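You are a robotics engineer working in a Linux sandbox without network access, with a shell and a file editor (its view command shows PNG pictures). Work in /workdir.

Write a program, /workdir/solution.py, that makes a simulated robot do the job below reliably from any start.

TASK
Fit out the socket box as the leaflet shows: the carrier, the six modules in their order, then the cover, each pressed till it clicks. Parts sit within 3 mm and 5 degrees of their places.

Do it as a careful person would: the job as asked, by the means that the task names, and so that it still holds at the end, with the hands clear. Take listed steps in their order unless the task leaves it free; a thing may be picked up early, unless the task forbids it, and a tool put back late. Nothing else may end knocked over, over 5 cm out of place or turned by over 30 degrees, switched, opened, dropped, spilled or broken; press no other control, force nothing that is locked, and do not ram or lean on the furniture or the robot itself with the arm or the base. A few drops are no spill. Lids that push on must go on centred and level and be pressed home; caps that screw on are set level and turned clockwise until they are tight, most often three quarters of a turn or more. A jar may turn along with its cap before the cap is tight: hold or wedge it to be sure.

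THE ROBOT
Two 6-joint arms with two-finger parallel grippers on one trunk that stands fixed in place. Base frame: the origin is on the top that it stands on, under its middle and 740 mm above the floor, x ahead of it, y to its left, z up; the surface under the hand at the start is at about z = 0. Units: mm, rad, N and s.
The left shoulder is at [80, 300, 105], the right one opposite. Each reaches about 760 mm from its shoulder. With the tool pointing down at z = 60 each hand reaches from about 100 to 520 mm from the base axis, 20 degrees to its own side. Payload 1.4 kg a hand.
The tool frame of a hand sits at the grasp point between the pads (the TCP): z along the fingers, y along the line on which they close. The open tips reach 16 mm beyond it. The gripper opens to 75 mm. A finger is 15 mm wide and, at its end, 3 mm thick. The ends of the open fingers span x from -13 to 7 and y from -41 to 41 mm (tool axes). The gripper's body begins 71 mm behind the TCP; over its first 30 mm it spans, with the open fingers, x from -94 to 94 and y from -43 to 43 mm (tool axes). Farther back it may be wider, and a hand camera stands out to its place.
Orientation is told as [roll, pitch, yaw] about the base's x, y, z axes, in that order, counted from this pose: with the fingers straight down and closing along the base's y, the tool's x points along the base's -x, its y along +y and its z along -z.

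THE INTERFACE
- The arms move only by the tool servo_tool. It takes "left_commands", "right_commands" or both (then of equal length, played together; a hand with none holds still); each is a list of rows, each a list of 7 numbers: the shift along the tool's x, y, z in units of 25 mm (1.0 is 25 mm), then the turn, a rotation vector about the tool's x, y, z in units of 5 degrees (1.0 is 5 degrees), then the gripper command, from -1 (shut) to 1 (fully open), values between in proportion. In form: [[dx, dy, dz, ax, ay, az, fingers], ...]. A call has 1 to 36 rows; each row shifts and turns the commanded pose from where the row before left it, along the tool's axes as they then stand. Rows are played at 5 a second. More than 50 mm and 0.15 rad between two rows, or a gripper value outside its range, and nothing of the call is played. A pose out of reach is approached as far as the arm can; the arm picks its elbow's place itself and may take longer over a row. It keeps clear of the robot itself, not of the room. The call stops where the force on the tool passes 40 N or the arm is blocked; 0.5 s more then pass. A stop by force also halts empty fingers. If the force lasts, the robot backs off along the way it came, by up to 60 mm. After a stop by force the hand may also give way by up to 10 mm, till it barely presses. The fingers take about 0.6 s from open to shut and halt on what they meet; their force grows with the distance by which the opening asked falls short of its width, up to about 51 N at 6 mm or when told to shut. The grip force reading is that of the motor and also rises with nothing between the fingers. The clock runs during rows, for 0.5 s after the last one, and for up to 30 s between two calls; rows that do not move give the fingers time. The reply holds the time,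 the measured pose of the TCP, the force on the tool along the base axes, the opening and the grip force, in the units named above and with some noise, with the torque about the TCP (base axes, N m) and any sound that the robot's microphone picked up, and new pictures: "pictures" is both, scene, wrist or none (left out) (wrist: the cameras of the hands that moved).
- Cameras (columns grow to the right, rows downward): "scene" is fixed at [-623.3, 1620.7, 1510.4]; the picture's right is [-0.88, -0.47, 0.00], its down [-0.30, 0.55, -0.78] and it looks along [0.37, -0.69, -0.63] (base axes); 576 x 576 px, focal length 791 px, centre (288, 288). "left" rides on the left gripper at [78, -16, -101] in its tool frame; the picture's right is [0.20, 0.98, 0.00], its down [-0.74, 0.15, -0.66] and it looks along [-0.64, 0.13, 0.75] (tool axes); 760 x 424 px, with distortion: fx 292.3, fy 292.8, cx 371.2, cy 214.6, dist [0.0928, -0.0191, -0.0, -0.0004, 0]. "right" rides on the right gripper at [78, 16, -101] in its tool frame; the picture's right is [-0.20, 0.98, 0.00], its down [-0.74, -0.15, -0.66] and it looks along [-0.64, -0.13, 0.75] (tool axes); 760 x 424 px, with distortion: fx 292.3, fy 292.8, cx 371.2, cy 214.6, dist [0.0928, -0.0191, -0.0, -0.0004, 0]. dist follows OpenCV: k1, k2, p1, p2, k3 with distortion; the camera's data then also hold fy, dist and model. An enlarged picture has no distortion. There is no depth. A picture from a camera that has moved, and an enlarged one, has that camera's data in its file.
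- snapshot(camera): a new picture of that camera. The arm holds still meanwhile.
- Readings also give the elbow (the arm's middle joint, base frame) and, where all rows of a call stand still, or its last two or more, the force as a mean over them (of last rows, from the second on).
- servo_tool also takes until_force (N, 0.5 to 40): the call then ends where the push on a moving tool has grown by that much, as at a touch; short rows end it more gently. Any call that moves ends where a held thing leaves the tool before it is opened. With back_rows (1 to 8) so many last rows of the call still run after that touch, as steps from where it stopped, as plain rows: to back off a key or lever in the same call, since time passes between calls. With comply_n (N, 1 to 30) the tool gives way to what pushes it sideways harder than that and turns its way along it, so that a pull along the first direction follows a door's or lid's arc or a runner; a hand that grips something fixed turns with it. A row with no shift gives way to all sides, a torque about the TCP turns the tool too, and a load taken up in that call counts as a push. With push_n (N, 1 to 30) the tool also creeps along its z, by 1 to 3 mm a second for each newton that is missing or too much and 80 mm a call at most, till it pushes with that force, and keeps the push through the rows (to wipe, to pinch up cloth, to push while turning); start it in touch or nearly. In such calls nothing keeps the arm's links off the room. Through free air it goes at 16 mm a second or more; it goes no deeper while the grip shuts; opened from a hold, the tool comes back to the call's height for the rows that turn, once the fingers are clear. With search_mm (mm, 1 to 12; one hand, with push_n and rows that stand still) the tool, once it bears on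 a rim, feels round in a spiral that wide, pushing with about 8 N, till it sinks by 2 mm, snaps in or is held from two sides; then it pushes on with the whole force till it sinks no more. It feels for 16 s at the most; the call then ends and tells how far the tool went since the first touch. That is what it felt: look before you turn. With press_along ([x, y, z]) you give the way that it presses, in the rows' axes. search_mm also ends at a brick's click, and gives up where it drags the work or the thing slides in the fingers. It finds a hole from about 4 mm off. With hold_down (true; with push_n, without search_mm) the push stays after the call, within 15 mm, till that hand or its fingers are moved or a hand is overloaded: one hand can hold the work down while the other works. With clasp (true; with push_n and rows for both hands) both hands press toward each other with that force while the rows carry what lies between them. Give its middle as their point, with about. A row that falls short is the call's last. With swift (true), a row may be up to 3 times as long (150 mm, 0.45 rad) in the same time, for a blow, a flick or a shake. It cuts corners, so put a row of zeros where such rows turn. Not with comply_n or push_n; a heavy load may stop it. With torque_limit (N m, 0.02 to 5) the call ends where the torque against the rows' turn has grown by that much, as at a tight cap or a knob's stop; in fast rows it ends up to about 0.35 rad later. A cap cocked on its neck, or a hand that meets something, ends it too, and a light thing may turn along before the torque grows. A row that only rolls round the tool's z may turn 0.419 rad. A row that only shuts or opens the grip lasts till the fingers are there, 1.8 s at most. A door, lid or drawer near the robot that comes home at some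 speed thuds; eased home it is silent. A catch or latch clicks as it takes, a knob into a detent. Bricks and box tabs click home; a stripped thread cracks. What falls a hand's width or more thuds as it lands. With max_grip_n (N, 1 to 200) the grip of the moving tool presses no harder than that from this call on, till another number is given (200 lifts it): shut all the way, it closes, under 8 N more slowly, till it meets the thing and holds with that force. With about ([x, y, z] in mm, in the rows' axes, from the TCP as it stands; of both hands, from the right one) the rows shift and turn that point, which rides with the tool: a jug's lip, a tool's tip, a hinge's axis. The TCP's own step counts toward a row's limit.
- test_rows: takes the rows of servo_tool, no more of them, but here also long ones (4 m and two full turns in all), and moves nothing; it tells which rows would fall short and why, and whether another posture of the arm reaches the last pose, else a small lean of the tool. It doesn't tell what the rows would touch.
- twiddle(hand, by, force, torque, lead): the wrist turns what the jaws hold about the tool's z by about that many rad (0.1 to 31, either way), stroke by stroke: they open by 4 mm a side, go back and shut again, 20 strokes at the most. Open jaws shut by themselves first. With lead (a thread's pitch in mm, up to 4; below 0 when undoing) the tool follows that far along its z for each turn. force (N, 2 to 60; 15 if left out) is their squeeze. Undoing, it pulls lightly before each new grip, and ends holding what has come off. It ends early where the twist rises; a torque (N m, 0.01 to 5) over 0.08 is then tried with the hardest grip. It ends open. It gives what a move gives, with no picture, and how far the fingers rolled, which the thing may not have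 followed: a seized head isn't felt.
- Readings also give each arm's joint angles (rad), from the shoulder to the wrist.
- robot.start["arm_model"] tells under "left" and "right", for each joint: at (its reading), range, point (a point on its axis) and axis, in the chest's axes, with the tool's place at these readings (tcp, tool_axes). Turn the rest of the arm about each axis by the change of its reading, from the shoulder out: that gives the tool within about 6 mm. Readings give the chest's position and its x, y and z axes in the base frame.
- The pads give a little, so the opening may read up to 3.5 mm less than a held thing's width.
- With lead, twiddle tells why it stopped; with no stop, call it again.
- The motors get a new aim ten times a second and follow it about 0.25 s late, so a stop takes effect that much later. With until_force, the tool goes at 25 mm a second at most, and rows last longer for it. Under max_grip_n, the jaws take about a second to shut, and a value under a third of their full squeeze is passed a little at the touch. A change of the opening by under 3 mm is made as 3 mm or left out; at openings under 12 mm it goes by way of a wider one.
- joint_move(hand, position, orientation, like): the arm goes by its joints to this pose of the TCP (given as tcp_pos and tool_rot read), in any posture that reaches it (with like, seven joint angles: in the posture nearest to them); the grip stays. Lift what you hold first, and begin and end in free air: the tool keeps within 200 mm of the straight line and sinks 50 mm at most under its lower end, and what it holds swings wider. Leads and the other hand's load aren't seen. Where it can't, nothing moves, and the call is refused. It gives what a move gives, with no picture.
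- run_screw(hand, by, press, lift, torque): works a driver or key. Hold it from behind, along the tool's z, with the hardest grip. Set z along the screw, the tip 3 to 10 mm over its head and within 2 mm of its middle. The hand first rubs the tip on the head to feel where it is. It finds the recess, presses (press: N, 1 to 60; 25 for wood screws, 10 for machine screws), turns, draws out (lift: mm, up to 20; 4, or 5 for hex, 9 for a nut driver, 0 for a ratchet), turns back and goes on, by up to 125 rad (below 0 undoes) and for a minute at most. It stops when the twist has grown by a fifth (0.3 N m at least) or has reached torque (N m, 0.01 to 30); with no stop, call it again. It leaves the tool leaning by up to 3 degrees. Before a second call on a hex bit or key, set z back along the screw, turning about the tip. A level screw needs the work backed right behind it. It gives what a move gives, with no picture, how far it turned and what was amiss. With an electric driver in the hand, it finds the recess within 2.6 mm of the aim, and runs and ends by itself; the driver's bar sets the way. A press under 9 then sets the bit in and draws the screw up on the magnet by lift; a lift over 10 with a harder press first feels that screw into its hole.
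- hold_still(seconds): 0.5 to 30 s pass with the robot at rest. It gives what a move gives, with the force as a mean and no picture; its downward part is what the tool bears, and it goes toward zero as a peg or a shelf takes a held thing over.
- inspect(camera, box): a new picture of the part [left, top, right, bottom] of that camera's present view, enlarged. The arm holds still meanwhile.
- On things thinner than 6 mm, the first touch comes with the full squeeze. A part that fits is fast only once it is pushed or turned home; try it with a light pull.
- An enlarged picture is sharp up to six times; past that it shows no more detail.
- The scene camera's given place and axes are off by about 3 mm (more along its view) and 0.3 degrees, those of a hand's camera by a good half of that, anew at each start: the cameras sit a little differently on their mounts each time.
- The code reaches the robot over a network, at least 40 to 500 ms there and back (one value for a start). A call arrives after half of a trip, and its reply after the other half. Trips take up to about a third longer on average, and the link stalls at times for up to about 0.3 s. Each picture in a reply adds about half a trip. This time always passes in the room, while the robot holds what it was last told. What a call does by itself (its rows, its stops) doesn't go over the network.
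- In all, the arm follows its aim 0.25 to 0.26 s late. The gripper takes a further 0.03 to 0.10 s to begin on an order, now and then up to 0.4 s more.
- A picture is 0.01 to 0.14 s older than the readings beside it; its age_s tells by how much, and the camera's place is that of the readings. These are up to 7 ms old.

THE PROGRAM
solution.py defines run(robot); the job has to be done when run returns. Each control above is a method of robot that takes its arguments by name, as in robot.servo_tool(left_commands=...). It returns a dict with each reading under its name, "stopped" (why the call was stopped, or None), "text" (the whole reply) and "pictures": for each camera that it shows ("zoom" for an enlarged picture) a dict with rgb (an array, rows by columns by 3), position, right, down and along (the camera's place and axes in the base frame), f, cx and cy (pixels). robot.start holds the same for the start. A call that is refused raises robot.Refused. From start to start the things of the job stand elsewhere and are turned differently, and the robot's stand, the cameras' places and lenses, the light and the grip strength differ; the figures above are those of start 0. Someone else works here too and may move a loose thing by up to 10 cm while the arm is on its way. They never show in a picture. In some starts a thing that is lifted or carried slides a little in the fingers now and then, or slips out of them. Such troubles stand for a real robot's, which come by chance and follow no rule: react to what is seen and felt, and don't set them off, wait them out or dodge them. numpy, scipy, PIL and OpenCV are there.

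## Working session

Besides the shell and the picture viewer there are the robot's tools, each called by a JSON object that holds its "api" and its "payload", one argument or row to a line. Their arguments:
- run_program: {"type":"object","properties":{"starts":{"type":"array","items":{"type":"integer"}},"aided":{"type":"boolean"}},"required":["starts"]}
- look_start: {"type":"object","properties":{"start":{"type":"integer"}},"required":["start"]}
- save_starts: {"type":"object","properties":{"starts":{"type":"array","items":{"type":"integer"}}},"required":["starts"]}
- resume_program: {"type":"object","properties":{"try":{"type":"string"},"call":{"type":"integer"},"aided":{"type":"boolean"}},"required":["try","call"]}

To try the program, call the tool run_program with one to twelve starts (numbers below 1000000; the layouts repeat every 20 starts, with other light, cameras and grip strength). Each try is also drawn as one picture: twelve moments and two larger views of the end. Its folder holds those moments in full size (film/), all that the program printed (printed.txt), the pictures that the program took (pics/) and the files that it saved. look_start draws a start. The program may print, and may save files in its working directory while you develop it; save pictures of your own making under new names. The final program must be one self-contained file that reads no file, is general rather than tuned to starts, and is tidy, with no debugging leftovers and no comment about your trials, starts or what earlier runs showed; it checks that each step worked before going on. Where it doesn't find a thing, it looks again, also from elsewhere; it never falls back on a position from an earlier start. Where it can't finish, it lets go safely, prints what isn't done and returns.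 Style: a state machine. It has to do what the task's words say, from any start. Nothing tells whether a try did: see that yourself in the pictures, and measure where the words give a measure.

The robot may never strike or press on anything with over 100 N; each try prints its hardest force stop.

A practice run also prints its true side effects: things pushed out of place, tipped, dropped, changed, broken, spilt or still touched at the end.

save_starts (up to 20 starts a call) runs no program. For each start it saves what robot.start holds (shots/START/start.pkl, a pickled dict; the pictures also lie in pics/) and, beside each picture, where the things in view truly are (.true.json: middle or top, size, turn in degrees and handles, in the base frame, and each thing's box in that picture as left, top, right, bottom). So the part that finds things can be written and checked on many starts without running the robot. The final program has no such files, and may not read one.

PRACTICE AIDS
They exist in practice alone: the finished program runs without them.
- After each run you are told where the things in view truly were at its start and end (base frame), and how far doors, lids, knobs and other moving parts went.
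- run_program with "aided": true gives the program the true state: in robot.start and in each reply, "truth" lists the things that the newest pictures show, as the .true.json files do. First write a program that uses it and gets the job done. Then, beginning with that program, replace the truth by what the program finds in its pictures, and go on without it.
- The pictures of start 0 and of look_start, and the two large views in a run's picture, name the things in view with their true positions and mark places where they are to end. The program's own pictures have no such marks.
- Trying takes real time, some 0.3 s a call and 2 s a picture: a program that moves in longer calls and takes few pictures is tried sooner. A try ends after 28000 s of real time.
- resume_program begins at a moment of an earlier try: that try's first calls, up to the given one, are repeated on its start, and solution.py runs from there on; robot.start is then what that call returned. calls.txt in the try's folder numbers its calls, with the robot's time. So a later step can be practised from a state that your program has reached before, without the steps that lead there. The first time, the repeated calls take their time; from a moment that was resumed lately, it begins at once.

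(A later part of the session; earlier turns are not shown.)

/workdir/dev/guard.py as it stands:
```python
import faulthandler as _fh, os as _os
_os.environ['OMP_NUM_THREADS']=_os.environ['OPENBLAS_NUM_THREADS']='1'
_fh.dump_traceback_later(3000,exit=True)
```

```bash
cd /workdir; ls; wc -l src/*; cat build.sh final.sh; cat src/p8*.py
```

```text
__pycache__
build.sh
dev
final.sh
mont.py
pics
runs
shots
solution.py
src
start0
tools_view.py
    96 src/p0_geom.py
   237 src/p1_shapes.py
   253 src/p2_vision.py
   223 src/p3_kin.py
   310 src/p4_find.py
   216 src/p5_arm.py
   117 src/p6_room.py
   161 src/p7_plan.py
   578 src/p8_job.py
    18 src/p9_run.py
  2209 total
#!/bin/bash
cd /workdir; (cat dev/guard.py src/p*.py; for f in "$@"; do cat dev/$f; done) > solution.py; python3 -m py_compile solution.py
#!/bin/bash
cd /workdir; cat src/p*.py | python3 -c "
import sys,re
s=sys.stdin.read()
s=s.replace('    def note(self, *what):\n        pass\n\n','')
sys.stdout.write(re.sub(r'(?m)^ *self\.note\(.*\n','',s))" > solution.py; python3 -m py_compile solution.py
# ---------------------------------------------------------------- the job

class Job:
    """The state machine. Each state does one step, checks it and returns the next state."""

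    ASIDES = [(0, 0), (0, 0), (1.3, 0), (-1.3, 0), (0, 1.5), (0, -1.5), (2.5, 0), (-2.5, 0)]

    def __init__(self, robot):
        self.robot, self.rng = robot, np.random.default_rng(0)
        self.arms = [Arm(robot, 'left'), Arm(robot, 'right')]
        self.room = Room(self.arms)
        self.arm = self.part = self.plan = self.choice = self.place = None
        self.first_views, self.searches, self.taps, self.jams_in_hold, self.along = None, 0, 0, 0, 2

    # ------------------------------------------------------------ getting about

    def travel(self, arm, goal):
        """Takes the arm to these joint angles by a clear way, with the other arm out of the way."""
        self.park(self.arms[arm is self.arms[0]])
        self.move(arm, goal)

    def move(self, arm, goal):
        if arm.slack(goal) < -0.01:
            raise Interrupted('a pose is out of reach')
        if not arm.in_step:
            arm.get_in_step()
        corners = arm.route(arm.q, goal, self.room.obstacles(arm, floor=85 if self.room.box_lost else 45), max(arm.width, arm.opening), arm.load, self.rng)
        if corners is None:
            raise Interrupted('no clear way')
        arm.go(corners)

    def park(self, arm):
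        if np.abs(arm.parked - arm.q).max() > 0.15:
            self.move(arm, arm.parked)
            arm.in_step = False

    def sweep(self, arm):
        """Pictures of all that lies within the arm's reach."""
        views = []
        if arm.held is None:
            arm.set_fingers(0)
        for reach, height, lean, headings in ((190, 200, 14, (-55, -15, 25, 60)), (290, 215, 22, (50, 17, -17, -50))):
            for heading in headings:
                self.travel(arm, arm.outlook(heading * DEG, reach, height, lean * DEG))
                views.append(self.without_load(arm.look()))
        return views

    @staticmethod
    def without_load(view):
        arm = view.arm
        if arm.held:
            view.block(arm.held.shape.hulls(arm.tool @ inverse(arm.grasp)), 1.5)
        return view

    def viewpoints(self, arm, shape, placed, count, nearest, farthest):
        """Joint angles from which the camera sees much of a shape, as unlike each other as may be."""
        rng, n, middle = self.rng, 3000, carry(placed, shape.centre)
        rotations = (turns(0, rng.uniform(-0.6, 0.6, n)) @ turns(1, rng.uniform(-0.6, 0.6, n))
                     @ turns(2, rng.uniform(-np.pi, np.pi, n)) @ DOWN)
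        rays = unit(arm.lens.rays(np.c_[rng.uniform(200, 560, n), rng.uniform(70, 170, n)])) @ arm.mount[:3, :3].T
        offsets = rays * rng.uniform(nearest, farthest, (n, 1)) + arm.mount[:3, 3]
        joints = arm.joints_for(pose(rotations, middle - (rotations @ offsets[..., None])[..., 0]))
        joints, chosen = joints[arm.slack(joints) > 0.12], []
        if len(joints):
            cameras = arm.tool_at(joints) @ arm.mount
            sights = cameras[:, :3, 3] - middle
            shown = arm.lens.shows(arm.lens.project(carry(inverse(cameras) @ placed, shape.points[::8]))).mean(1)
            merit = shown - length(sights) / 900 + np.minimum(unit(sights)[:, 2], 0.8)
            merit[arm.clearance(joints, self.room.obstacles(arm, floor=60, planning=True), FULL_OPEN) < 25] = -9
            traits = joints if count > 3 else 2 * unit(sights)
            for _ in range(count):
                novelty = np.min([length(traits - traits[k]) for k in chosen], axis=0) if chosen else 0
                best = np.argmax(merit + 0.35 * np.minimum(novelty, 1.2))
                if merit[best] > -9:
                    chosen.append(best)
                    merit[best] = -9
        return sorted(joints[chosen], key=lambda q: q[5])

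    def look_round(self):
        """Pictures of the box and of the table's back from new places."""
        views, shape = [], self.room.box_shape
        for arm in self.arms:
            for placed, count in (self.room.box, 3), (shift(20, arm.sign * 150), 1), (shift(20, arm.sign * 480), 1):
                for goal in self.viewpoints(arm, shape, placed, count, 250, 400):
                    self.travel(arm, goal)
                    views.append(arm.look())
        return views

    # ------------------------------------------------------------ looking

    def scene_view(self, middle, half):
        wide = View.of(self.robot.start['pictures']['scene'])
        box = frame_round(wide.pixels(middle + CORNERS * half), wide.size)
        return View.of(self.robot.inspect(camera='scene', box=box)['pictures']['zoom'])

    def locate_box(self, views):
        """Finds the box anywhere in the views."""
        shape, best = self.room.assembly(), None
        for view in best_views(views, shape, shift(270, 50), 9):
            best = best_of([best, find_box(view, shape)])
            if best.edges > 0.6 and best.seen > 0.6:
                break
        if best is None or best.edges < 0.45:
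            raise Interrupted('the box is not in sight')
        self.room.box = right_way_round(views, shape, flat_pose(*best.pose[:2, 3], 0, yaw_of(best.pose)))

    def calibrate(self, views):
        """Calibrates the arms on the box, from the views given and from more that are taken for it."""
        room, shape = self.room, self.room.box_shape
        calibration = Calibration(self.arms, room.box)

        def sight(view):
            known = sum(sighting[0] is view.arm for sighting in calibration.sightings) > 1
            room.update_views([view])
            fit = seek_near(view, shape, room.box, 25 if known else 70, (3 if known else 7) * DEG, (30, 30, 15, 0.06, 0.06, 0.1))
            good = fit.edges > 0.6 and fit.seen > 0.4
            self.note('sight', good, fit)
            if good:
                calibration.add(fit)
                calibration.solve()
                room.box = calibration.box
            return good

        for arm in self.arms:
            for view in best_views([view for view in views if view.arm is arm], shape, room.box, 4):
                sight(view)
        for arm in self.arms:
            failures = 0
            for goal in self.viewpoints(arm, shape, room.box, 8, 200, 420):
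                self.travel(arm, goal)
                failures += not sight(arm.look_at(carry(room.box, shape.corners)))
                if failures > 2:
                    raise Interrupted('the box is not where it was')
        room.update_views(views)
        room.box_height = room.box[2, 3]

    def study(self, part, guess):
        """Looks closely at a place from two sides; notes the part's pose if it lies there."""
        shape, views = part.shape, []
        middle = carry(guess, shape.centre)
        for arm in sorted(self.arms, key=lambda arm: length(arm.base - middle)):
            for goal in [] if views or arm.held else self.viewpoints(arm, shape, guess, 2, 190, 400):
                self.travel(arm, goal)
                views.append(arm.look_at(middle + (carry(guess, shape.corners) - middle) * (1.2 if part.frame else 1.7)))
        merit, placed = recognise(views, part, guess) if views else (0, None)
        self.note('study', part, merit, placed, views, guess)
        found = merit > 0.42 and (not self.room.over_box(part, placed) or part.lifted and merit > 0.5)
        if found:
            part.pose, part.in_doubt = placed, False
        return found

    def note(self, *what):
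        pass

    def find_parts(self, views):
        """Finds each loose part that is no longer where it was seen, on the table or else on the box."""
        room = self.room
        for part in room.loose:
            fits = [track(view, part.shape, part.pose, 8, 0, (3, 3, 2, 0.02, 0.02, 0.05))
                    for view in best_views(views, part.shape, part.pose, 3)]
            if max((fit.score for fit in fits), default=0) < 0.45 and not self.study(part, part.pose):
                part.pose = None
        for part in sorted(room.missing, key=lambda part: (not part.frame, part.paint in ('white', 'dark'), part.paint == 'dark')):
            taken = [other.middle for other in room.parts if other.pose is not None and not other.frame and not part.frame]
            guesses = candidates(self.top_maps(views, part), part, taken + part.shunned)
            for guess in islice((guess for guess in guesses if part.lifted or not room.over_box(part, guess)), 6):
                if self.study(part, guess):
                    break
            part.shunned = []

    def top_maps(self, views, part):
        """Maps to seek a part in: of the table, of what is new on it and, if it may have fallen there, on the box."""
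        room = self.room
        yield TopMap(room.masked(views, True), 23)
        heights = (23, 40, RIM + part.entry / 2 + 8 * (part is room.parts[-1]))
        for height in heights[:3 if part.lifted else 1 if self.first_views else 0]:
            yield TopMap(room.masked(views, False), height, self.first_views)

    def watch(self, arm, part, rises=(0,)):
        """Fits a loose part anew from where the hand is; it may lie higher than thought by one of the rises."""
        view = arm.look_at(part.middle + (carry(part.pose, part.shape.corners) - part.middle) * (1.1 if part.frame else 1.5))
        self.room.block_nearer(view, part)
        view.screens = [(self.room.assembly(), self.room.box)]

        def fit_near(placed):
            return track(view, part.shape, placed, 12, (3 if part.frame else 10) * DEG, (8, 8, 3, 0.05, 0.05, 0.15))

        fit = max((fit_near(shift(z=rise) @ part.pose) for rise in rises), key=lambda fit: fit.merit)
        for placed in [fit.pose @ shift(along) for along in (PITCH, -PITCH) if part.frame and fit.merit < 0.65]:
            other = fit_near(placed)
            fit = other if other.merit > fit.merit + 0.1 else fit
        self.note('watch', part, fit.merit, fit.pose, [view], part.pose)
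        if fit.edges * (0.65 + 0.35 * fit.paint) < 0.5 or fit.seen < 0.15:
            part.in_doubt = True
            raise Interrupted(f'the {part.name} is not as it was')
        part.pose = fit.pose @ QUARTER_TURN if pins_across([view], part, fit.pose) else fit.pose

    def check_hold(self, arm, doubt=0.0):
        """Checks that the part is still in the fingers, and sees how it sits there.

        Against a cluttered ground, a new fit has to beat the old one by the doubt.
        """
        part = arm.held
        if arm.width < arm.held_width - 6:
            raise Interrupted(f'the {part.name} is not in the fingers')
        view = arm.look_at(carry(arm.tool @ inverse(arm.grasp), part.shape.corners + CORNERS * 8))
        view.blocked, view.screens = view.behind_fingers, [(self.room.assembly(), self.room.box)]
        steady, fit = in_fingers(view, part, arm.tool, arm.grasp)
        self.note('hold', part, fit.merit, fit.pose, [view], steady.pose, steady.merit)
        if fit.edges > 0.4 and fit.merit > steady.merit * (1 + doubt) - 0.02:
            arm.grasp = inverse(fit.pose) @ arm.tool
            if pins_across([view], part, fit.pose):
                arm.grasp = QUARTER_TURN @ arm.grasp
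                raise Interrupted(f'the {part.name} is held crosswise')

    def watch_box(self, arm, along=2.0, covered=None):
        """Fits the box anew from where the hand is; its place along its length is known to within that much."""
        room, shape = self.room, self.room.assembly()
        view = self.without_load(arm.look_at(carry(room.box, shape.corners)))
        if covered:
            view.block(covered.shape.hulls(covered.pose), 2)
        level = flat_pose(*room.box[:2, 3], room.box_height, yaw_of(room.box))
        sigmas, last = (along, 2, 1, 0.002, 0.002, 0.01), shift(z=room.box[2, 3] - room.box_height) @ level
        fit = track(view, shape, level, 8 if along > 1 else 0, 1.5 * DEG, sigmas, level)
        for aside in (0, 2.5, -2.5) if fit.edges < 0.62 else ():
            other = track(view, shape, last @ shift(y=aside), 0, 0, sigmas, level)
            fit = other if other.edges > fit.edges + 0.04 else fit
        self.note('box', self.part or room.parts[0], fit.edges, fit.pose, [view], room.box)
        if fit.edges < 0.4 or fit.seen < 0.08:
            room.box_lost = True
            raise Interrupted('the box is not where it was')
        room.box = fit.pose

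    # ------------------------------------------------------------ states

    def survey(self):
        """Looks over the table, finds the box, calibrates the arms on it and finds the rest."""
        room, views = self.room, []
        for arm in self.arms:
            arm.calibration = np.zeros(len(ARM_SPREADS))
            self.park(arm)
        scene = [self.scene_view((270, 50, 30), (140, 210, 0)), self.scene_view((540, 80, 130), (60, 350, 130))]
        table = np.array(list(product(range(120, 400, 10), range(-450, 450, 10), [0.0])))
        for arm in self.arms:
            own = self.sweep(arm)
            arm.tint = np.median(np.vstack([sample(view.image, view.pixels(table))[
                view.shows(view.pixels(table)) & (length(table - view.camera[:3, 3]) < 450)] for view in own]), axis=0)
            for view in own:
                view.balance(arm.tint)
            views += own
        self.locate_box(views + scene[:1])
        self.calibrate(views)
        room.leaflet = find_leaflet(views + scene[1:], room.leaflet_shape)
        if room.leaflet is None:
            raise Interrupted('the leaflet is not in sight')
        self.find_parts(views)
        room.find_boards(room.masked(views, True))
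        self.note('survey', views)
        self.first_views = views
        return self.choose

    def search(self):
        """Looks for the box and the parts again."""
        room = self.room
        views = [view for arm in self.arms for view in self.sweep(arm)]
        shape = room.assembly()
        fits = [track(view, shape, room.box, 8, 0, (3, 3, 2, 0.003, 0.003, 0.01)) for view in best_views(views, shape, room.box, 3)]
        if room.box_lost or max((fit.edges for fit in fits), default=0) < 0.5:
            self.locate_box(views)
            room.box_lost = False
            for arm in self.arms:
                for goal in self.viewpoints(arm, shape, room.box, 1, 200, 420):
                    self.travel(arm, goal)
                    self.watch_box(arm)
        if not any(arm.held for arm in self.arms):
            self.find_parts(views + (self.look_round() if self.searches else []))
            self.searches = self.searches + 1 if room.missing else 0
            if room.missing:
                raise Interrupted(f'the {room.missing[0].name} is not in sight')
        return self.choose

    def choose(self):
        """Picks the next part, or one that is in its way, and the arm and grasp to take it with."""
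        room, part = self.room, self.room.next_part
        if part is None:
            return None
        if room.box_lost:
            return self.search
        for arm in self.arms:
            if arm.held:
                self.arm, self.part, self.plan = arm, arm.held, Plan(room, arm.held)
                return self.carry
        if any(other.in_doubt for other in room.loose):
            return self.recheck
        if part.pose is None or room.missing and self.searches < 2:
            return self.search
        for daring in 0.0, 9.0:
            for arm in self.arms:
                arm.daring = daring
            plan = self.way_to(part)
            costs = plan.choices()
            if costs.min() < 25:
                break
        if costs.min() == np.inf:
            part.in_doubt = True
            raise Interrupted(f'the {part.name} is out of reach')
        side, self.choice = np.unravel_index(costs.argmin(), costs.shape)
        self.arm, self.part, self.plan = self.arms[side], plan.part, plan
        self.note('choice', costs.min())
        return self.pick

    def way_to(self, part):
        """The plan for a part, or for a neighbour that had better be moved out of its way first."""
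        plan = Plan(self.room, part)
        cost = plan.choices().min()
        near = sorted(self.room.loose, key=lambda other: length(other.middle - part.middle))[1:4]
        for group in [[other] for other in near] + [near]:
            if cost > 20 + plan.choices(group).min():
                clearing = min((Plan(self.room, other) for other in group), key=lambda other: other.choices().min())
                if clearing.choices().min() < min(cost, 60):
                    return clearing
        return plan

    def recheck(self):
        """Takes a closer look at the parts that did not show as expected; one that keeps doing so is sought elsewhere."""
        for part in self.room.loose:
            if part.in_doubt:
                part.doubts += 1
                if part.doubts % 4 == 0:
                    part.shunned = [part.middle]
                if part.shunned or not self.study(part, part.pose):
                    part.pose = None
        return self.choose

    def pick(self):
        """Comes over the part, looks, goes down, grips and lifts."""
        arm, part, grasps = self.arm, self.part, self.plan.grasps
        width = grasps.widths[self.choice]
        part.failed_grasps.append(part.pose @ grasps.poses[self.choice])
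        self.travel(arm, arm.joints_for(hover_over(part.pose @ grasps.poses[self.choice])))
        arm.set_fingers(min(width + FINGER_ROOM, FULL_OPEN))
        self.watch(arm, part)
        goal, costs = part.pose @ grasps.poses[self.choice], self.plan.choices()
        if not self.close_by(arm, hover_over(goal), 20) or not costs[self.arms.index(arm), self.choice] < costs.min() + 8:
            return self.choose
        arm.line(hover_over(goal, 30))
        arm.line(hover_over(goal, 18))
        self.watch(arm, part)
        goal = part.pose @ grasps.poses[self.choice]
        if not self.close_by(arm, hover_over(goal, 18), 8):
            arm.line(hover_over(arm.tool, 27))
            return self.choose
        arm.line(hover_over(goal, 13))
        arm.settle(hover_over(goal, 13), PAD, 25, 1.2)
        arm.line(goal, 6)
        arm.settle(goal, PAD, 25, 1.2)
        miss = carry(goal, PAD) - carry(arm.tool, PAD)
        self.note('down', miss)
        if length(miss) > 4:
            raise Interrupted(f'the fingers did not get round the {part.name}')
        arm.set_fingers(0)
        self.note('grip', arm.width, width)
        if not width - 5 < arm.width < width + 2.5:
            part.in_doubt = True
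            raise Interrupted(f'the fingers did not close on the {part.name}')
        part.lifted, part.doubts, self.jams_in_hold = True, 0, 0
        arm.held, arm.held_width, arm.grasp = part, arm.width, inverse(part.pose) @ arm.tool
        arm.line(hover_over(arm.tool))
        self.check_hold(arm)
        part.failed_grasps.clear()
        return self.carry

    @staticmethod
    def close_by(arm, goal, reach):
        way = step_between(arm.tool, goal)
        return length(way[:3]) < reach and length(way[3:]) < reach * DEG

    def carry(self):
        """Decides between taking the part to its seat and setting it down for a better grasp."""
        arm, part = self.arm, self.part
        twins = np.array([arm.grasp, HALF_TURN @ arm.grasp])
        costs = self.plan.seat_costs(arm, twins, np.full(2, arm.width))
        upright = arm.grasp[2, 2] < -np.cos(38 * DEG) and abs(arm.grasp[1, 1]) > 0.9
        central = abs(arm.grasp[0, 3]) < Grasps.OFF_CENTRE
        seating = costs.min() + 2 * self.jams_in_hold if upright and central and part is self.room.next_part else np.inf
        if seating > self.plan.setting_down:
            cost, self.place = self.plan.best_place(arm)
            self.note('carry', seating, cost)
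            if cost < seating:
                return self.set_down
        if seating == np.inf:
            raise Interrupted(f'there is no place for the {part.name}')
        arm.grasp = twins[costs.argmin()]
        return self.approach

    def set_down(self):
        """Sets the part down, lets go and sees how it stands."""
        arm, part = self.arm, self.part
        self.travel(arm, arm.joints_for(hover_over(self.place @ arm.grasp)))
        self.check_hold(arm)
        goal = self.place @ arm.grasp
        arm.line(hover_over(goal, 8))
        arm.line(hover_over(goal, -1), 4)
        arm.relax()
        part.pose, part.moves = arm.tool @ inverse(arm.grasp), part.moves + 1
        self.let_go(arm, HOVER)
        self.watch(arm, part)
        return self.choose

    def let_go(self, arm, rise):
        arm.held = None
        arm.set_fingers(min(arm.held_width + FINGER_ROOM + 2, FULL_OPEN))
        arm.line(hover_over(arm.tool, rise))

    def over_seat(self, height, along=0.0):
        """The tool's pose with the part that high over its seat; once it has jammed, a little to a new side each time."""
        part = self.part
        x, y = self.ASIDES[part.jams % len(self.ASIDES)]
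        return self.room.box @ shift(x + along + part.berth, y, height) @ part.seat @ self.arm.grasp

    def side_stops(self):
        """Joint angles on either side of the box from which the part shows against the plainest ground, the better first."""
        arm, part, room, stops = self.arm, self.part, self.room, []
        obstacles, clutter = room.obstacles(arm, planning=True), Obstacles(room.standing_blocks(), -1000)
        corners = carry(inverse(arm.grasp), part.shape.corners)
        behind = np.linspace(corners, 2 * corners - arm.mount[:3, 3], 6).reshape(-1, 3)
        for side in (1, -1):
            offsets = np.array(list(product((0, -50, 50), side * np.array([70, 90, 115]), (15, 45))))
            tools = pose(position=offsets @ room.box[:3, :3].T) @ self.over_seat(part.entry)
            joints = arm.joints_for(tools)
            fine = np.nonzero(arm.slack(joints) > 0.03)[0]
            fine = fine[arm.clearance(joints[fine], obstacles, arm.width, arm.load) > 15]
            if len(fine):
                plain = np.minimum(clutter.gaps(carry(tools[fine], behind)), 10).mean(1)
                merits = 20 * plain * (not part.frame) - length(offsets[fine])
                stops.append((merits.max(), joints[fine[merits.argmax()]]))
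        return [joints for _, joints in sorted(stops, key=lambda stop: -stop[0])]

    def approach(self):
        """From beside the box, sees where its ends are and how the part sits in the fingers."""
        arm, part = self.arm, self.part
        stops = self.side_stops()[:2 if part.frame else 1]
        for k, goal in enumerate(stops):
            self.travel(arm, goal)
            self.watch_box(arm, 0.4 if k else 2)
        self.check_hold(arm)
        self.along = 0.2 if part.frame and stops else 2
        return self.steer

    def steer(self):
        """Brings the part just over its place, till a look shows it lined up."""
        arm, part = self.arm, self.part
        self.travel(arm, arm.joints_for(self.over_seat(part.entry)))
        for k, height in enumerate([part.entry - 3] + [part.mouth + 2.5] * 7):
            self.watch_box(arm, self.along)
            if part.frame and k < 3:
                self.check_hold(arm, 0.1)
            foot = part.shape.corners[::2]
            miss = carry(inverse(self.over_seat(height) @ inverse(arm.grasp)) @ arm.tool @ inverse(arm.grasp), foot) - foot
            self.note('over', np.abs(miss).max(0))
            if k > 1 and np.abs(miss[:, :2]).max() < 0.6 + 0.05 * k and abs(miss[:, 2].mean()) < 2.5:
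                break
            goal = self.over_seat(height)
            if length(step_between(arm.tool, goal)[:3]) > 2.5:
                arm.line(goal, 6)
            arm.settle(goal, carry(inverse(arm.grasp), np.zeros(3)), part.shape.half[0], 0.7 if k else 1.5)
        return self.lower

    def lower(self):
        """Lowers the part into its place, easing it off its neighbour's cap; if it stays too high, lifts it again."""
        arm, part = self.arm, self.part
        arm.clicked, self.taps = False, 0
        arm.line(self.over_seat(0), 4)
        self.note('lowered', arm.clicked)
        for along in 2.0, 4.0:
            if not arm.clicked and part.snug < self.height_over_seat() < part.mouth - 6:
                arm.push(8, PAD, arm.joints_for(self.over_seat(0, along)))
                self.note('pushed', 'eased', along, arm.clicked)
        if not arm.clicked and self.height_over_seat() > part.snug + min(part.jams, 4):
            self.withdraw()
        return self.press

    def withdraw(self):
        self.part.jams += 1
        self.jams_in_hold += 1
        self.arm.line(hover_over(self.arm.tool, self.part.entry - self.height_over_seat()), 6)
        raise Interrupted(f'the {self.part.name} did not go in')

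    def height_over_seat(self):
        return step_between(self.room.box @ self.part.seat, self.arm.tool @ inverse(self.arm.grasp))[2]

    def bear_down(self, tool):
        """Presses ever harder from that pose of the tool, till the part clicks."""
        arm = self.arm
        try:
            for force in (8, 14, 20, 26, 32):
                if not arm.clicked:
                    arm.push(force, PAD, arm.joints_for(tool))
                    self.note('pushed', force, arm.clicked)
            arm.relax()
        except Interrupted as reason:
            if not arm.clicked:
                print(f'The press ended early: {reason}.')

    def press(self):
        """Presses the part home through the grip, and lets go."""
        self.bear_down(self.over_seat(0))
        self.note('lowered', self.arm.clicked)
        if not self.arm.clicked and self.height_over_seat() > 5:
            self.withdraw()
        self.part.pose, self.part.fitted = self.room.box @ self.part.seat, self.arm.clicked
        self.let_go(self.arm, 35)
        return self.verify

    def verify(self):
        """A part that has clicked is fitted. Any other is looked at, and pressed again or taken up anew."""
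        arm, part = self.arm, self.part
        part.fitted = arm.clicked
        if not part.fitted:
            self.watch_box(arm, covered=part)
            self.watch(arm, part, range(0, int(part.mouth), 4))
            miss = step_between(self.room.box @ part.seat, part.pose)
            self.note('verify', miss)
            if length(miss[:2]) < 3.5 and miss[2] < 10 and length(miss[3:]) < 5 * DEG and self.taps < 2:
                return self.tap
        arm.line(hover_over(arm.tool, 20))
        return self.choose

    def tap(self):
        """Presses on the part with the fingertips: in a socket's bowl, on the carrier's middle rib, else on the rims."""
        arm, part = self.arm, self.part
        self.taps += 1
        top, opening = ((BOWL_FLOOR, 0) if part.socket else (CAP_TOP, 34) if not part.frame else
                        (CARRIER_TOP, 20) if part.paint == 'dark' else (COVER_TOP, 50))
        rotation = self.over_seat(0)[:3, :3]
        goal = pose(rotation, carry(self.room.box @ part.seat, top * EZ) - rotation @ (1, 0, TIP))
        above = 16 if part.socket else 7
        arm.line(hover_over(goal, above + 8))
        arm.set_fingers(opening)
        arm.line(hover_over(goal, above), 6)
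        arm.settle(hover_over(goal, above), PAD, 25, 1.0)
        arm.line(goal, 4)
        self.bear_down(goal)
        part.pose, part.fitted = self.room.box @ part.seat, arm.clicked
        arm.line(hover_over(goal, above + 15))
        arm.set_fingers(min(arm.held_width + FINGER_ROOM, FULL_OPEN))
        return self.verify

    def recover(self):
        """Frees the hands after a setback."""
        for arm in self.arms:
            if arm.held and arm.width < arm.held_width - 6:
                arm.held.pose, arm.held = None, None
            if arm.held is None and arm.opening == 0 and arm.width > 5:
                arm.set_fingers(min(arm.width + FINGER_ROOM, FULL_OPEN))
            if arm.tool[2, 3] < 115:
                with suppress(Interrupted):
                    arm.line(hover_over(arm.tool, min(45, 125 - arm.tool[2, 3])))
        return self.choose if self.first_views else self.survey

    def finish(self):
        """Sets down what is still held, takes the hands away and tells what is left to do."""
        for arm in self.arms:
            for step in (self.put_away, self.park):
                try:
                    step(arm)
                except Interrupted as reason:
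                    print(f'The {arm.side} arm could not clear away: {reason}.')
        left = [part.name for part in self.room.parts if not part.fitted]
        print('Not fitted: ' + ', '.join(left) + '.' if left else 'All parts are fitted.')

    def put_away(self, arm):
        if arm.held:
            self.arm, self.part = arm, arm.held
            self.place = Plan(self.room, arm.held).best_place(arm)[1]
            if self.place is None:
                raise Interrupted(f'there is no place for the {arm.held.name}')
            self.set_down()
```

```bash
cd /workdir; cat src/p9*.py src/p5*.py src/p6*.py; cat dev/x3.py dev/guard.py
```

```text
MOST_STEPS, MOST_SETBACKS, MOST_SEARCHES = 300, 25, 5


def run(robot):
    job, setbacks = Job(robot), 0
    state = job.survey
    for _ in range(MOST_STEPS):
        try:
            state = state()
        except (Interrupted, np.linalg.LinAlgError) as reason:
            print(f'Setback in {state.__name__}: {reason}.')
            setbacks += 1
            state = job.recover
        if state is None or setbacks > MOST_SETBACKS or job.searches >= MOST_SEARCHES:
            break
    job.finish()
# ---------------------------------------------------------------- driving an arm

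class Interrupted(Exception):
    """A step did not go as planned; the message says how."""


class Arm(Chain):
    """Moves one arm by its joints, making up for their friction, and takes its pictures."""

    FRICTION = np.array([0.006, 0.014, 0.016, 0.013, 0.012, 0.010])
    STIFFNESS = np.array([80.0, 80, 80, 40, 10, 10])

    def __init__(self, robot, side):
        super().__init__(side)
        self.robot = robot
        self.lens = View.of(robot.start['pictures'][side])
        self.given_mount = flat_pose(0, 0, 0, -self.sign * 11.72 * DEG) @ CAMERA
        self.bias = (self.lens.camera @ inverse(self.given_mount))[:3, 3] - robot.start[side + '_tcp_pos']
        self.read(robot.start)
        self.home = self.aim = self.q
        self.in_step = False
        self.lens.block([carry(self.forward(self.q), hull) for hull in (*finger_hulls(0), body_hull())], 3)
        self.tint = self.lens.wood
        self.opening = FULL_OPEN
        self.lag = np.array([self.FRICTION, -self.FRICTION]) + (0, 0, -0.003, 0, 0, 0)
        self.held = self.held_width = self.grasp = None
        self.clicked = False

    def call(self, control, **arguments):
        """Calls a control of the robot, and listens for the click of a part."""
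        reply = getattr(self.robot, control)(**arguments)
        self.clicked = self.clicked or any(sound in reply['text'] for sound in ('snap', 'click'))
        return reply

    def read(self, reply):
        """Takes in the readings; the bias makes them agree with the places given for the camera."""
        rotation = Rotation.from_euler('xyz', reply[self.side + '_tool_rot']).as_matrix() @ DOWN
        self.q = self.backward(pose(rotation, reply[self.side + '_tcp_pos'] + self.bias), True)
        self.width = reply[self.side + '_gripper_width']
        self.reply = reply

    @property
    def tool(self):
        return self.tool_at(self.q)

    @property
    def mount(self):
        return nudged(np.eye(4), self.calibration[9:15]) @ self.given_mount

    @property
    def load(self):
        """Balls round what the hand holds, in tool axes."""
        if self.held is None:
            return None
        balls = self.held.balls()
        return np.c_[carry(inverse(self.grasp), balls[:, :3]), balls[:, 3]]

    def outlook(self, heading, reach, height, lean):
        """Joint angles for a hand that leans outward; the heading counts toward the other arm."""
        return self.joints_for(flat_pose(*self.base, -self.sign * heading) @ pose(turns(1, -lean) @ DOWN, (reach, 0, height)))

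    @property
    def parked(self):
        return self.outlook(-65 * DEG, 190, 190, 14 * DEG)

    # ------------------------------------------------------------ motion

    def get_in_step(self):
        """Tells the arm afresh where to be, so that the commanded pose is known. Needs free air."""
        aim = np.clip(self.q + self.lag.mean(0), JOINT_LOW + 0.02, JOINT_HIGH - 0.02)
        goal = self.forward(aim)
        try:
            self.read(self.call('joint_move', hand=self.side, like=list(self.reply[self.side + '_joint angles']),
                                position=(goal[:3, 3] - self.bias).tolist(),
                                orientation=Rotation.from_matrix(goal[:3, :3] @ DOWN).as_euler('xyz').tolist()))
        except self.robot.Refused:
            return
        self.aim, self.in_step = aim, not self.reply['stopped']

    def strides(self, path):
        """How long the steps of a path are, with turns counted like the shifts that a row allows."""
        steps = step_between(self.forward(path[:-1]), self.forward(path[1:]))
        return np.maximum.reduce([length(steps[:, :3]), length(steps[:, 3:]) * 330, np.abs(np.diff(path, axis=0)).max(1) * 250])

    def play(self, aims):
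        """Commands these joint angles, one a row; rows that lead close by the robot itself are tested first."""
        aims = np.vstack([self.aim, np.clip(aims, JOINT_LOW - 0.02, JOINT_HIGH + 0.02)])
        pieces = [1 if stride < 48 else int(stride / 25) + 1 for stride in self.strides(aims)]
        aims = np.vstack([np.linspace(a, b, n + 1)[1:] for a, b, n in zip(aims, aims[1:], pieces)])
        for batch in np.split(aims, range(36, len(aims), 36)):
            poses = self.forward(np.vstack([self.aim, batch]))
            rows = step_between(poses[:-1], poses[1:]) / np.repeat([25, 5 * DEG], 3)
            rows = {self.side + '_commands': np.c_[rows, np.full(len(rows), 2 * self.opening / FULL_OPEN - 1)].tolist()}
            try:
                if len(batch) > 3 and self.clearance(batch, Obstacles([], -1000), FULL_OPEN).min() < 30 + self.daring:
                    self.heed_shortfall(self.call('test_rows', **rows), batch)
                self.read(self.call('servo_tool', **rows))
                if self.reply['stopped']:
                    raise Interrupted(self.reply['stopped'])
                self.heed_shortfall(self.reply, batch)
            except (Interrupted, self.robot.Refused) as reason:
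                self.aim, self.in_step = self.q, False
                raise Interrupted(str(reason)) from None
            self.aim = batch[-1]

    def heed_shortfall(self, reply, aims):
        """Bars the posture that a reply says the arm can't take."""
        short = re.search(r'\(row (\d+):', reply['text'])
        if short:
            self.barred = np.vstack([self.barred, aims[int(short[1]) - 1]])
            raise Interrupted('the arm is in its own way')

    def lead(self, way):
        """How far the command must lie ahead of the joints to move them that way."""
        return self.lag.mean(0) + np.clip(way / (0.6 * self.FRICTION), -1, 1) * (self.lag[0] - self.lag[1]) / 2

    def follow(self, corners, stride):
        """Goes through these joint angles, easing in and out."""
        corners = [self.q, *corners]
        path = np.vstack([self.q] + [self.between(a, b, 6)[1:] for a, b in zip(corners, corners[1:])])
        run = np.r_[0, np.cumsum(self.strides(path) + 1e-9)]
        count = int(run[-1] / stride) + 4
        speeds = np.minimum(np.minimum(np.arange(1, count + 1), np.arange(count, 0, -1)) / 3, 1)
        path = np.array([np.interp(np.cumsum(speeds) / speeds.sum() * run[-1], run, joint) for joint in path.T]).T
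        aims = path + self.lead(np.diff(np.vstack([self.q, path]), axis=0) / speeds[:, None] * min(speeds.sum(), 6))
        self.play(np.vstack([aims, aims[-1]]))

    def go(self, corners):
        """Goes through these joint angles in free air, and learns from where the joints come to rest."""
        way = corners[-1] - [self.q, *corners][-2]
        self.follow(corners, 34)
        if np.abs(self.q - corners[-1]).max() > 0.04:
            self.play([self.aim] * 2)
        if np.abs(self.q - corners[-1]).max() > 0.08:
            self.aim, self.in_step = self.q, False
            raise Interrupted('the arm fell short')
        for joint in np.nonzero(np.abs(way) > 3 * self.FRICTION)[0]:
            side = int(way[joint] < 0)
            self.lag[side, joint] += 0.25 * (self.aim[joint] - self.q[joint] - self.lag[side, joint])

    def line(self, goal, stride=10.0):
        """Moves the tool straight to a pose, or as far toward it as it reaches."""
        start = self.tool
        way = step_between(start, goal)
        count = int(length(way[:3]) / 8 + length(way[3:]) / 0.1) + 1
        corners = self.joints_for(np.array([nudged(start, way * k / count) for k in range(1, count + 1)]))
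        corners = corners[np.cumprod(self.slack(corners) > min(self.slack(self.q), 0) - 0.015) > 0]
        if len(corners):
            self.follow(corners, stride)

    def settle(self, goal, point, reach, tolerance):
        """Edges the joints on till a point of the tool, and what lies within reach of it, is where it should be."""
        weights, least = np.array([1, 1, 0.5, 0.5 * reach, 0.5 * reach, reach]), np.inf
        self.in_step = False
        for _ in range(12):
            tool = self.tool
            miss = weights * np.r_[carry(goal, point) - carry(tool, point), turn_of(goal[:3, :3] @ tool[:3, :3].T)]
            least = min(least, length(miss))
            if length(miss) < tolerance or length(miss) > least + 5:
                return
            jacobian = weights[:, None] * self.jacobian(self.q, point)
            way = np.linalg.solve(jacobian.T @ jacobian + 15 ** 2 * np.eye(6), jacobian.T @ miss)
            way[np.abs(way) * length(jacobian.T) < 0.3 * tolerance] = 0
            taut = self.q + self.lag.mean(0) + 0.55 * np.sign(way) * self.FRICTION
            start = np.where(way > 0, np.maximum(self.aim, taut), np.where(way < 0, np.minimum(self.aim, taut), self.aim))
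            aim = start + np.sign(way) * np.clip(0.8 * np.abs(way), 0.0015, 0.02)
            aim = np.clip(aim, self.q + self.lag[1] - 0.025, self.q + self.lag[0] + 0.025)
            self.play([start, aim])

    def push(self, force, point, rest):
        """Bears down with about that force at a point of the tool, from these joint angles."""
        torques = self.jacobian(rest, point)[2] * -force / 1000
        aim = rest + self.lead(torques / self.STIFFNESS / 3) + torques / self.STIFFNESS
        self.play(np.linspace(self.aim, aim, 4)[1:])

    def relax(self):
        """Takes the strain off the joints."""
        self.play(np.linspace(self.aim, self.q + self.lag.mean(0), 4)[1:])

    def set_fingers(self, opening):
        if opening != self.opening:
            self.opening = float(np.clip(opening, 0, FULL_OPEN))
            self.play([self.aim] * 2)

    # ------------------------------------------------------------ pictures

    def view_of(self, picture):
        view = View.of(picture)
        tool = view.camera @ inverse(self.given_mount)
        self.bias += 0.08 * np.clip((tool - self.forward(self.q))[:3, 3], -1, 1)
        self.q = self.backward(tool, True)
        view.arm, view.joints, view.camera = self, self.q, self.tool @ self.mount
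        view.block([carry(self.tool, body_hull())], 2)
        view.behind_fingers = view.blocked.copy()
        view.block([carry(self.tool, hull) for hull in finger_hulls(self.width)], 2.5)
        view.balance(self.tint)
        return view

    def look(self):
        """A picture of all that the hand's camera sees."""
        return self.view_of(self.call('snapshot', camera=self.side)['pictures'][self.side])

    def look_at(self, points):
        """An enlarged picture that takes in these points as far as it can."""
        box = frame_round(self.lens.project(carry(inverse(self.tool @ self.mount), points)), self.lens.size)
        return self.view_of(self.call('inspect', camera=self.side, box=box)['pictures']['zoom'])


def frame_round(pixels, size):
    """A box of the picture's own proportions, inside it, round the pixels that it shows."""
    low, high = np.clip(pixels.min(0), 0, size), np.clip(pixels.max(0), 0, size)
    half = size / 2 * np.clip(((high - low) / size).max(), 1 / 6, 1)
    middle = np.clip((low + high) / 2, half, size - half)
    return [int(v) for v in np.r_[middle - half, middle + half].round()]


# ---------------------------------------------------------------- what stands on the table

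class Room:
    """Where the things are, as far as seen."""

    def __init__(self, arms):
        self.arms, self.parts = arms, parts_in_order()
        self.box_shape, self.leaflet_shape = box_shape(), leaflet_shape()
        self.box, self.box_height, self.box_lost = None, 0, False
        self.leaflet, self.boards = None, []

    @property
    def loose(self):
        """The parts that are known to lie about."""
        held = [arm.held for arm in self.arms]
        return [part for part in self.parts if part.pose is not None and not part.fitted and part not in held]

    @property
    def missing(self):
        return [part for part in self.parts if part.pose is None]

    @property
    def next_part(self):
        return next((part for part in self.parts if not part.fitted), None)

    def over_box(self, part, placed):
        return (np.abs(carry(inverse(self.box) @ placed, part.shape.centre)[:2]) < (110, 35)).all()

    def assembly(self):
        """The shape of the box with what has been fitted to it."""
        shape = Shape()
        shape.add(self.box_shape, np.zeros(3))
        shape.spots = self.box_shape.spots
        for part in self.parts:
            if part.fitted:
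                shape.add(part.shape, part.seat[:3, 3])
        return shape.finish(3)

    def box_blocks(self):
        blocks = [(shift(z=PLATE_TOP / 2), (140, 60, PLATE_TOP / 2)), (shift(z=RIM / 2), (105, 30, RIM / 2)),
                  (shift(-117, 0, 38), (13, 12, 12))]
        blocks += [part.block(part.seat) for part in self.parts if part.fitted]
        return [(self.box @ placed, np.array(half, float)) for placed, half in blocks]

    def standing_blocks(self, without=()):
        """All that rises above the table and the boards."""
        if self.leaflet is None:
            return STANDS + [(shift(300, 0, 0), np.array([400.0, 900, 85])), (shift(630, 0, 150), np.array([130.0, 500, 150]))]
        leaflet = [(self.leaflet @ SHEET @ shift(0, 150, -20), np.array([220.0, 163, 27])),
                   (self.leaflet @ shift(0, 40, 80), np.array([212.0, 65, 80]))]
        return STANDS + self.box_blocks() + leaflet + [part.block(part.pose) for part in self.loose if part not in without]

    def obstacles(self, arm, without=(), floor=0, planning=False):
        """What that arm can run into, leaving out the parts named."""
        blocks = self.standing_blocks(without) + [(placed @ shift(*shape.centre), shape.half) for placed, shape in self.boards]
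        other = self.arms[arm is self.arms[0]]
        shoulder, elbow, pitch, wrist, _, tool = other.frames(other.parked if planning else other.q)
        hand = carry(tool, other.hand_balls(FULL_OPEN)[:, :3])
        for points in (np.array([other.base, shoulder, elbow]), np.array([elbow, pitch, wrist]), hand):
            low, high = points.min(0) - 55, points.max(0) + 55
            blocks.append((shift(*(low + high) / 2), (high - low) / 2))
        return Obstacles(blocks, floor)

    def level(self, points):
        """The height of the flat top under each point; not a number near an edge or off the known table."""
        flats = [(placed, shape.half[:2], BOARD_TOP) for placed, shape in self.boards] + [(self.leaflet, (210, 96), np.nan)]
        known = [carry(placed, CORNERS * (*half, 0)) for placed, half, _ in flats]
        known += [carry(placed, CORNERS * half) for placed, half in STANDS + self.box_blocks()]
        sides = ConvexHull(np.vstack(known)[:, :2]).equations
        height = np.where((points[..., :2] @ sides[:, :2].T + sides[:, 2]).max(-1) < -10, 0.0, np.nan)
        for placed, half, top in flats:
            beyond = (np.abs(carry(inverse(placed), points)[..., :2]) - half).max(-1)
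            height = np.where(beyond < -12, top, np.where(beyond < 12, np.nan, height))
        return height

    def update_views(self, views):
        """Gives the hand cameras' views their poses by the newest calibration."""
        for view in views:
            if view.arm:
                view.camera = view.arm.tool_at(view.joints) @ view.arm.mount

    def masked(self, views, box):
        """The views with the stands, the leaflet and the known loose parts blocked, and the box if so told."""
        hulls = [carry(placed, CORNERS * half) for placed, half in STANDS + (self.box_blocks() if box else [])]
        hulls.append(carry(self.leaflet @ SHEET, (0, 152.5, 0) + CORNERS * (210, 152.5, 1)))
        out = [copy(view) for view in views]
        for view in out:
            view.blocked = view.blocked.copy()
            view.block(hulls, 3)
            view.block([hull for part in self.loose for hull in part.shape.hulls(part.pose)], 1)
        return out

    def block_nearer(self, view, part):
        """Blocks what stands between the camera and a part."""
        eye, hulls = view.camera[:3, 3], []
        for other in self.loose:
            if other is not part and length(other.middle - eye) < length(part.middle - eye):
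                hulls += other.shape.hulls(other.pose)
        view.block(hulls, 0.5)

    def find_boards(self, views):
        """Finds the boards on which the frames and the modules were laid out."""
        top_map, self.boards = TopMap(views, BOARD_TOP), []
        for shape, frames in ((board_shape(125, 110), True), (board_shape(110, 100), False)):
            middles = [part.middle for part in self.loose if part.frame == frames]
            zone, found = top_map.within(np.mean(middles or [self.box[:3, 3]], axis=0), 110), []
            for placed in top_map.places(shape, BOARD_TOP, np.arange(0, 180, 2) * DEG, 8, zone):
                fits = [seek_near(view, shape, placed, 10, 0, (10, 10, 2, 0.01, 0.01, 0.04))
                        for view in best_views(views, shape, placed, 4)]
                if fits:
                    placed = fused(fits)
                    merits = [Fit(fit.view, shape, placed, (2, 2, 1, 0.005, 0.005, 0.005), (2, 1)).edges for fit in fits]
                    found.append((np.mean(merits), flat_pose(*placed[:2, 3], 0, yaw_of(placed))))
            if found:
                self.boards.append((max(found, key=lambda entry: entry[0])[1], shape))


def run(robot):
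    job=Job(Spy(robot));loop(job,job.survey,lambda job,state:False,200,10);job.finish();judge(job)
import faulthandler as _fh, os as _os
_os.environ['OMP_NUM_THREADS']=_os.environ['OPENBLAS_NUM_THREADS']='1'
_fh.dump_traceback_later(3000,exit=True)
```

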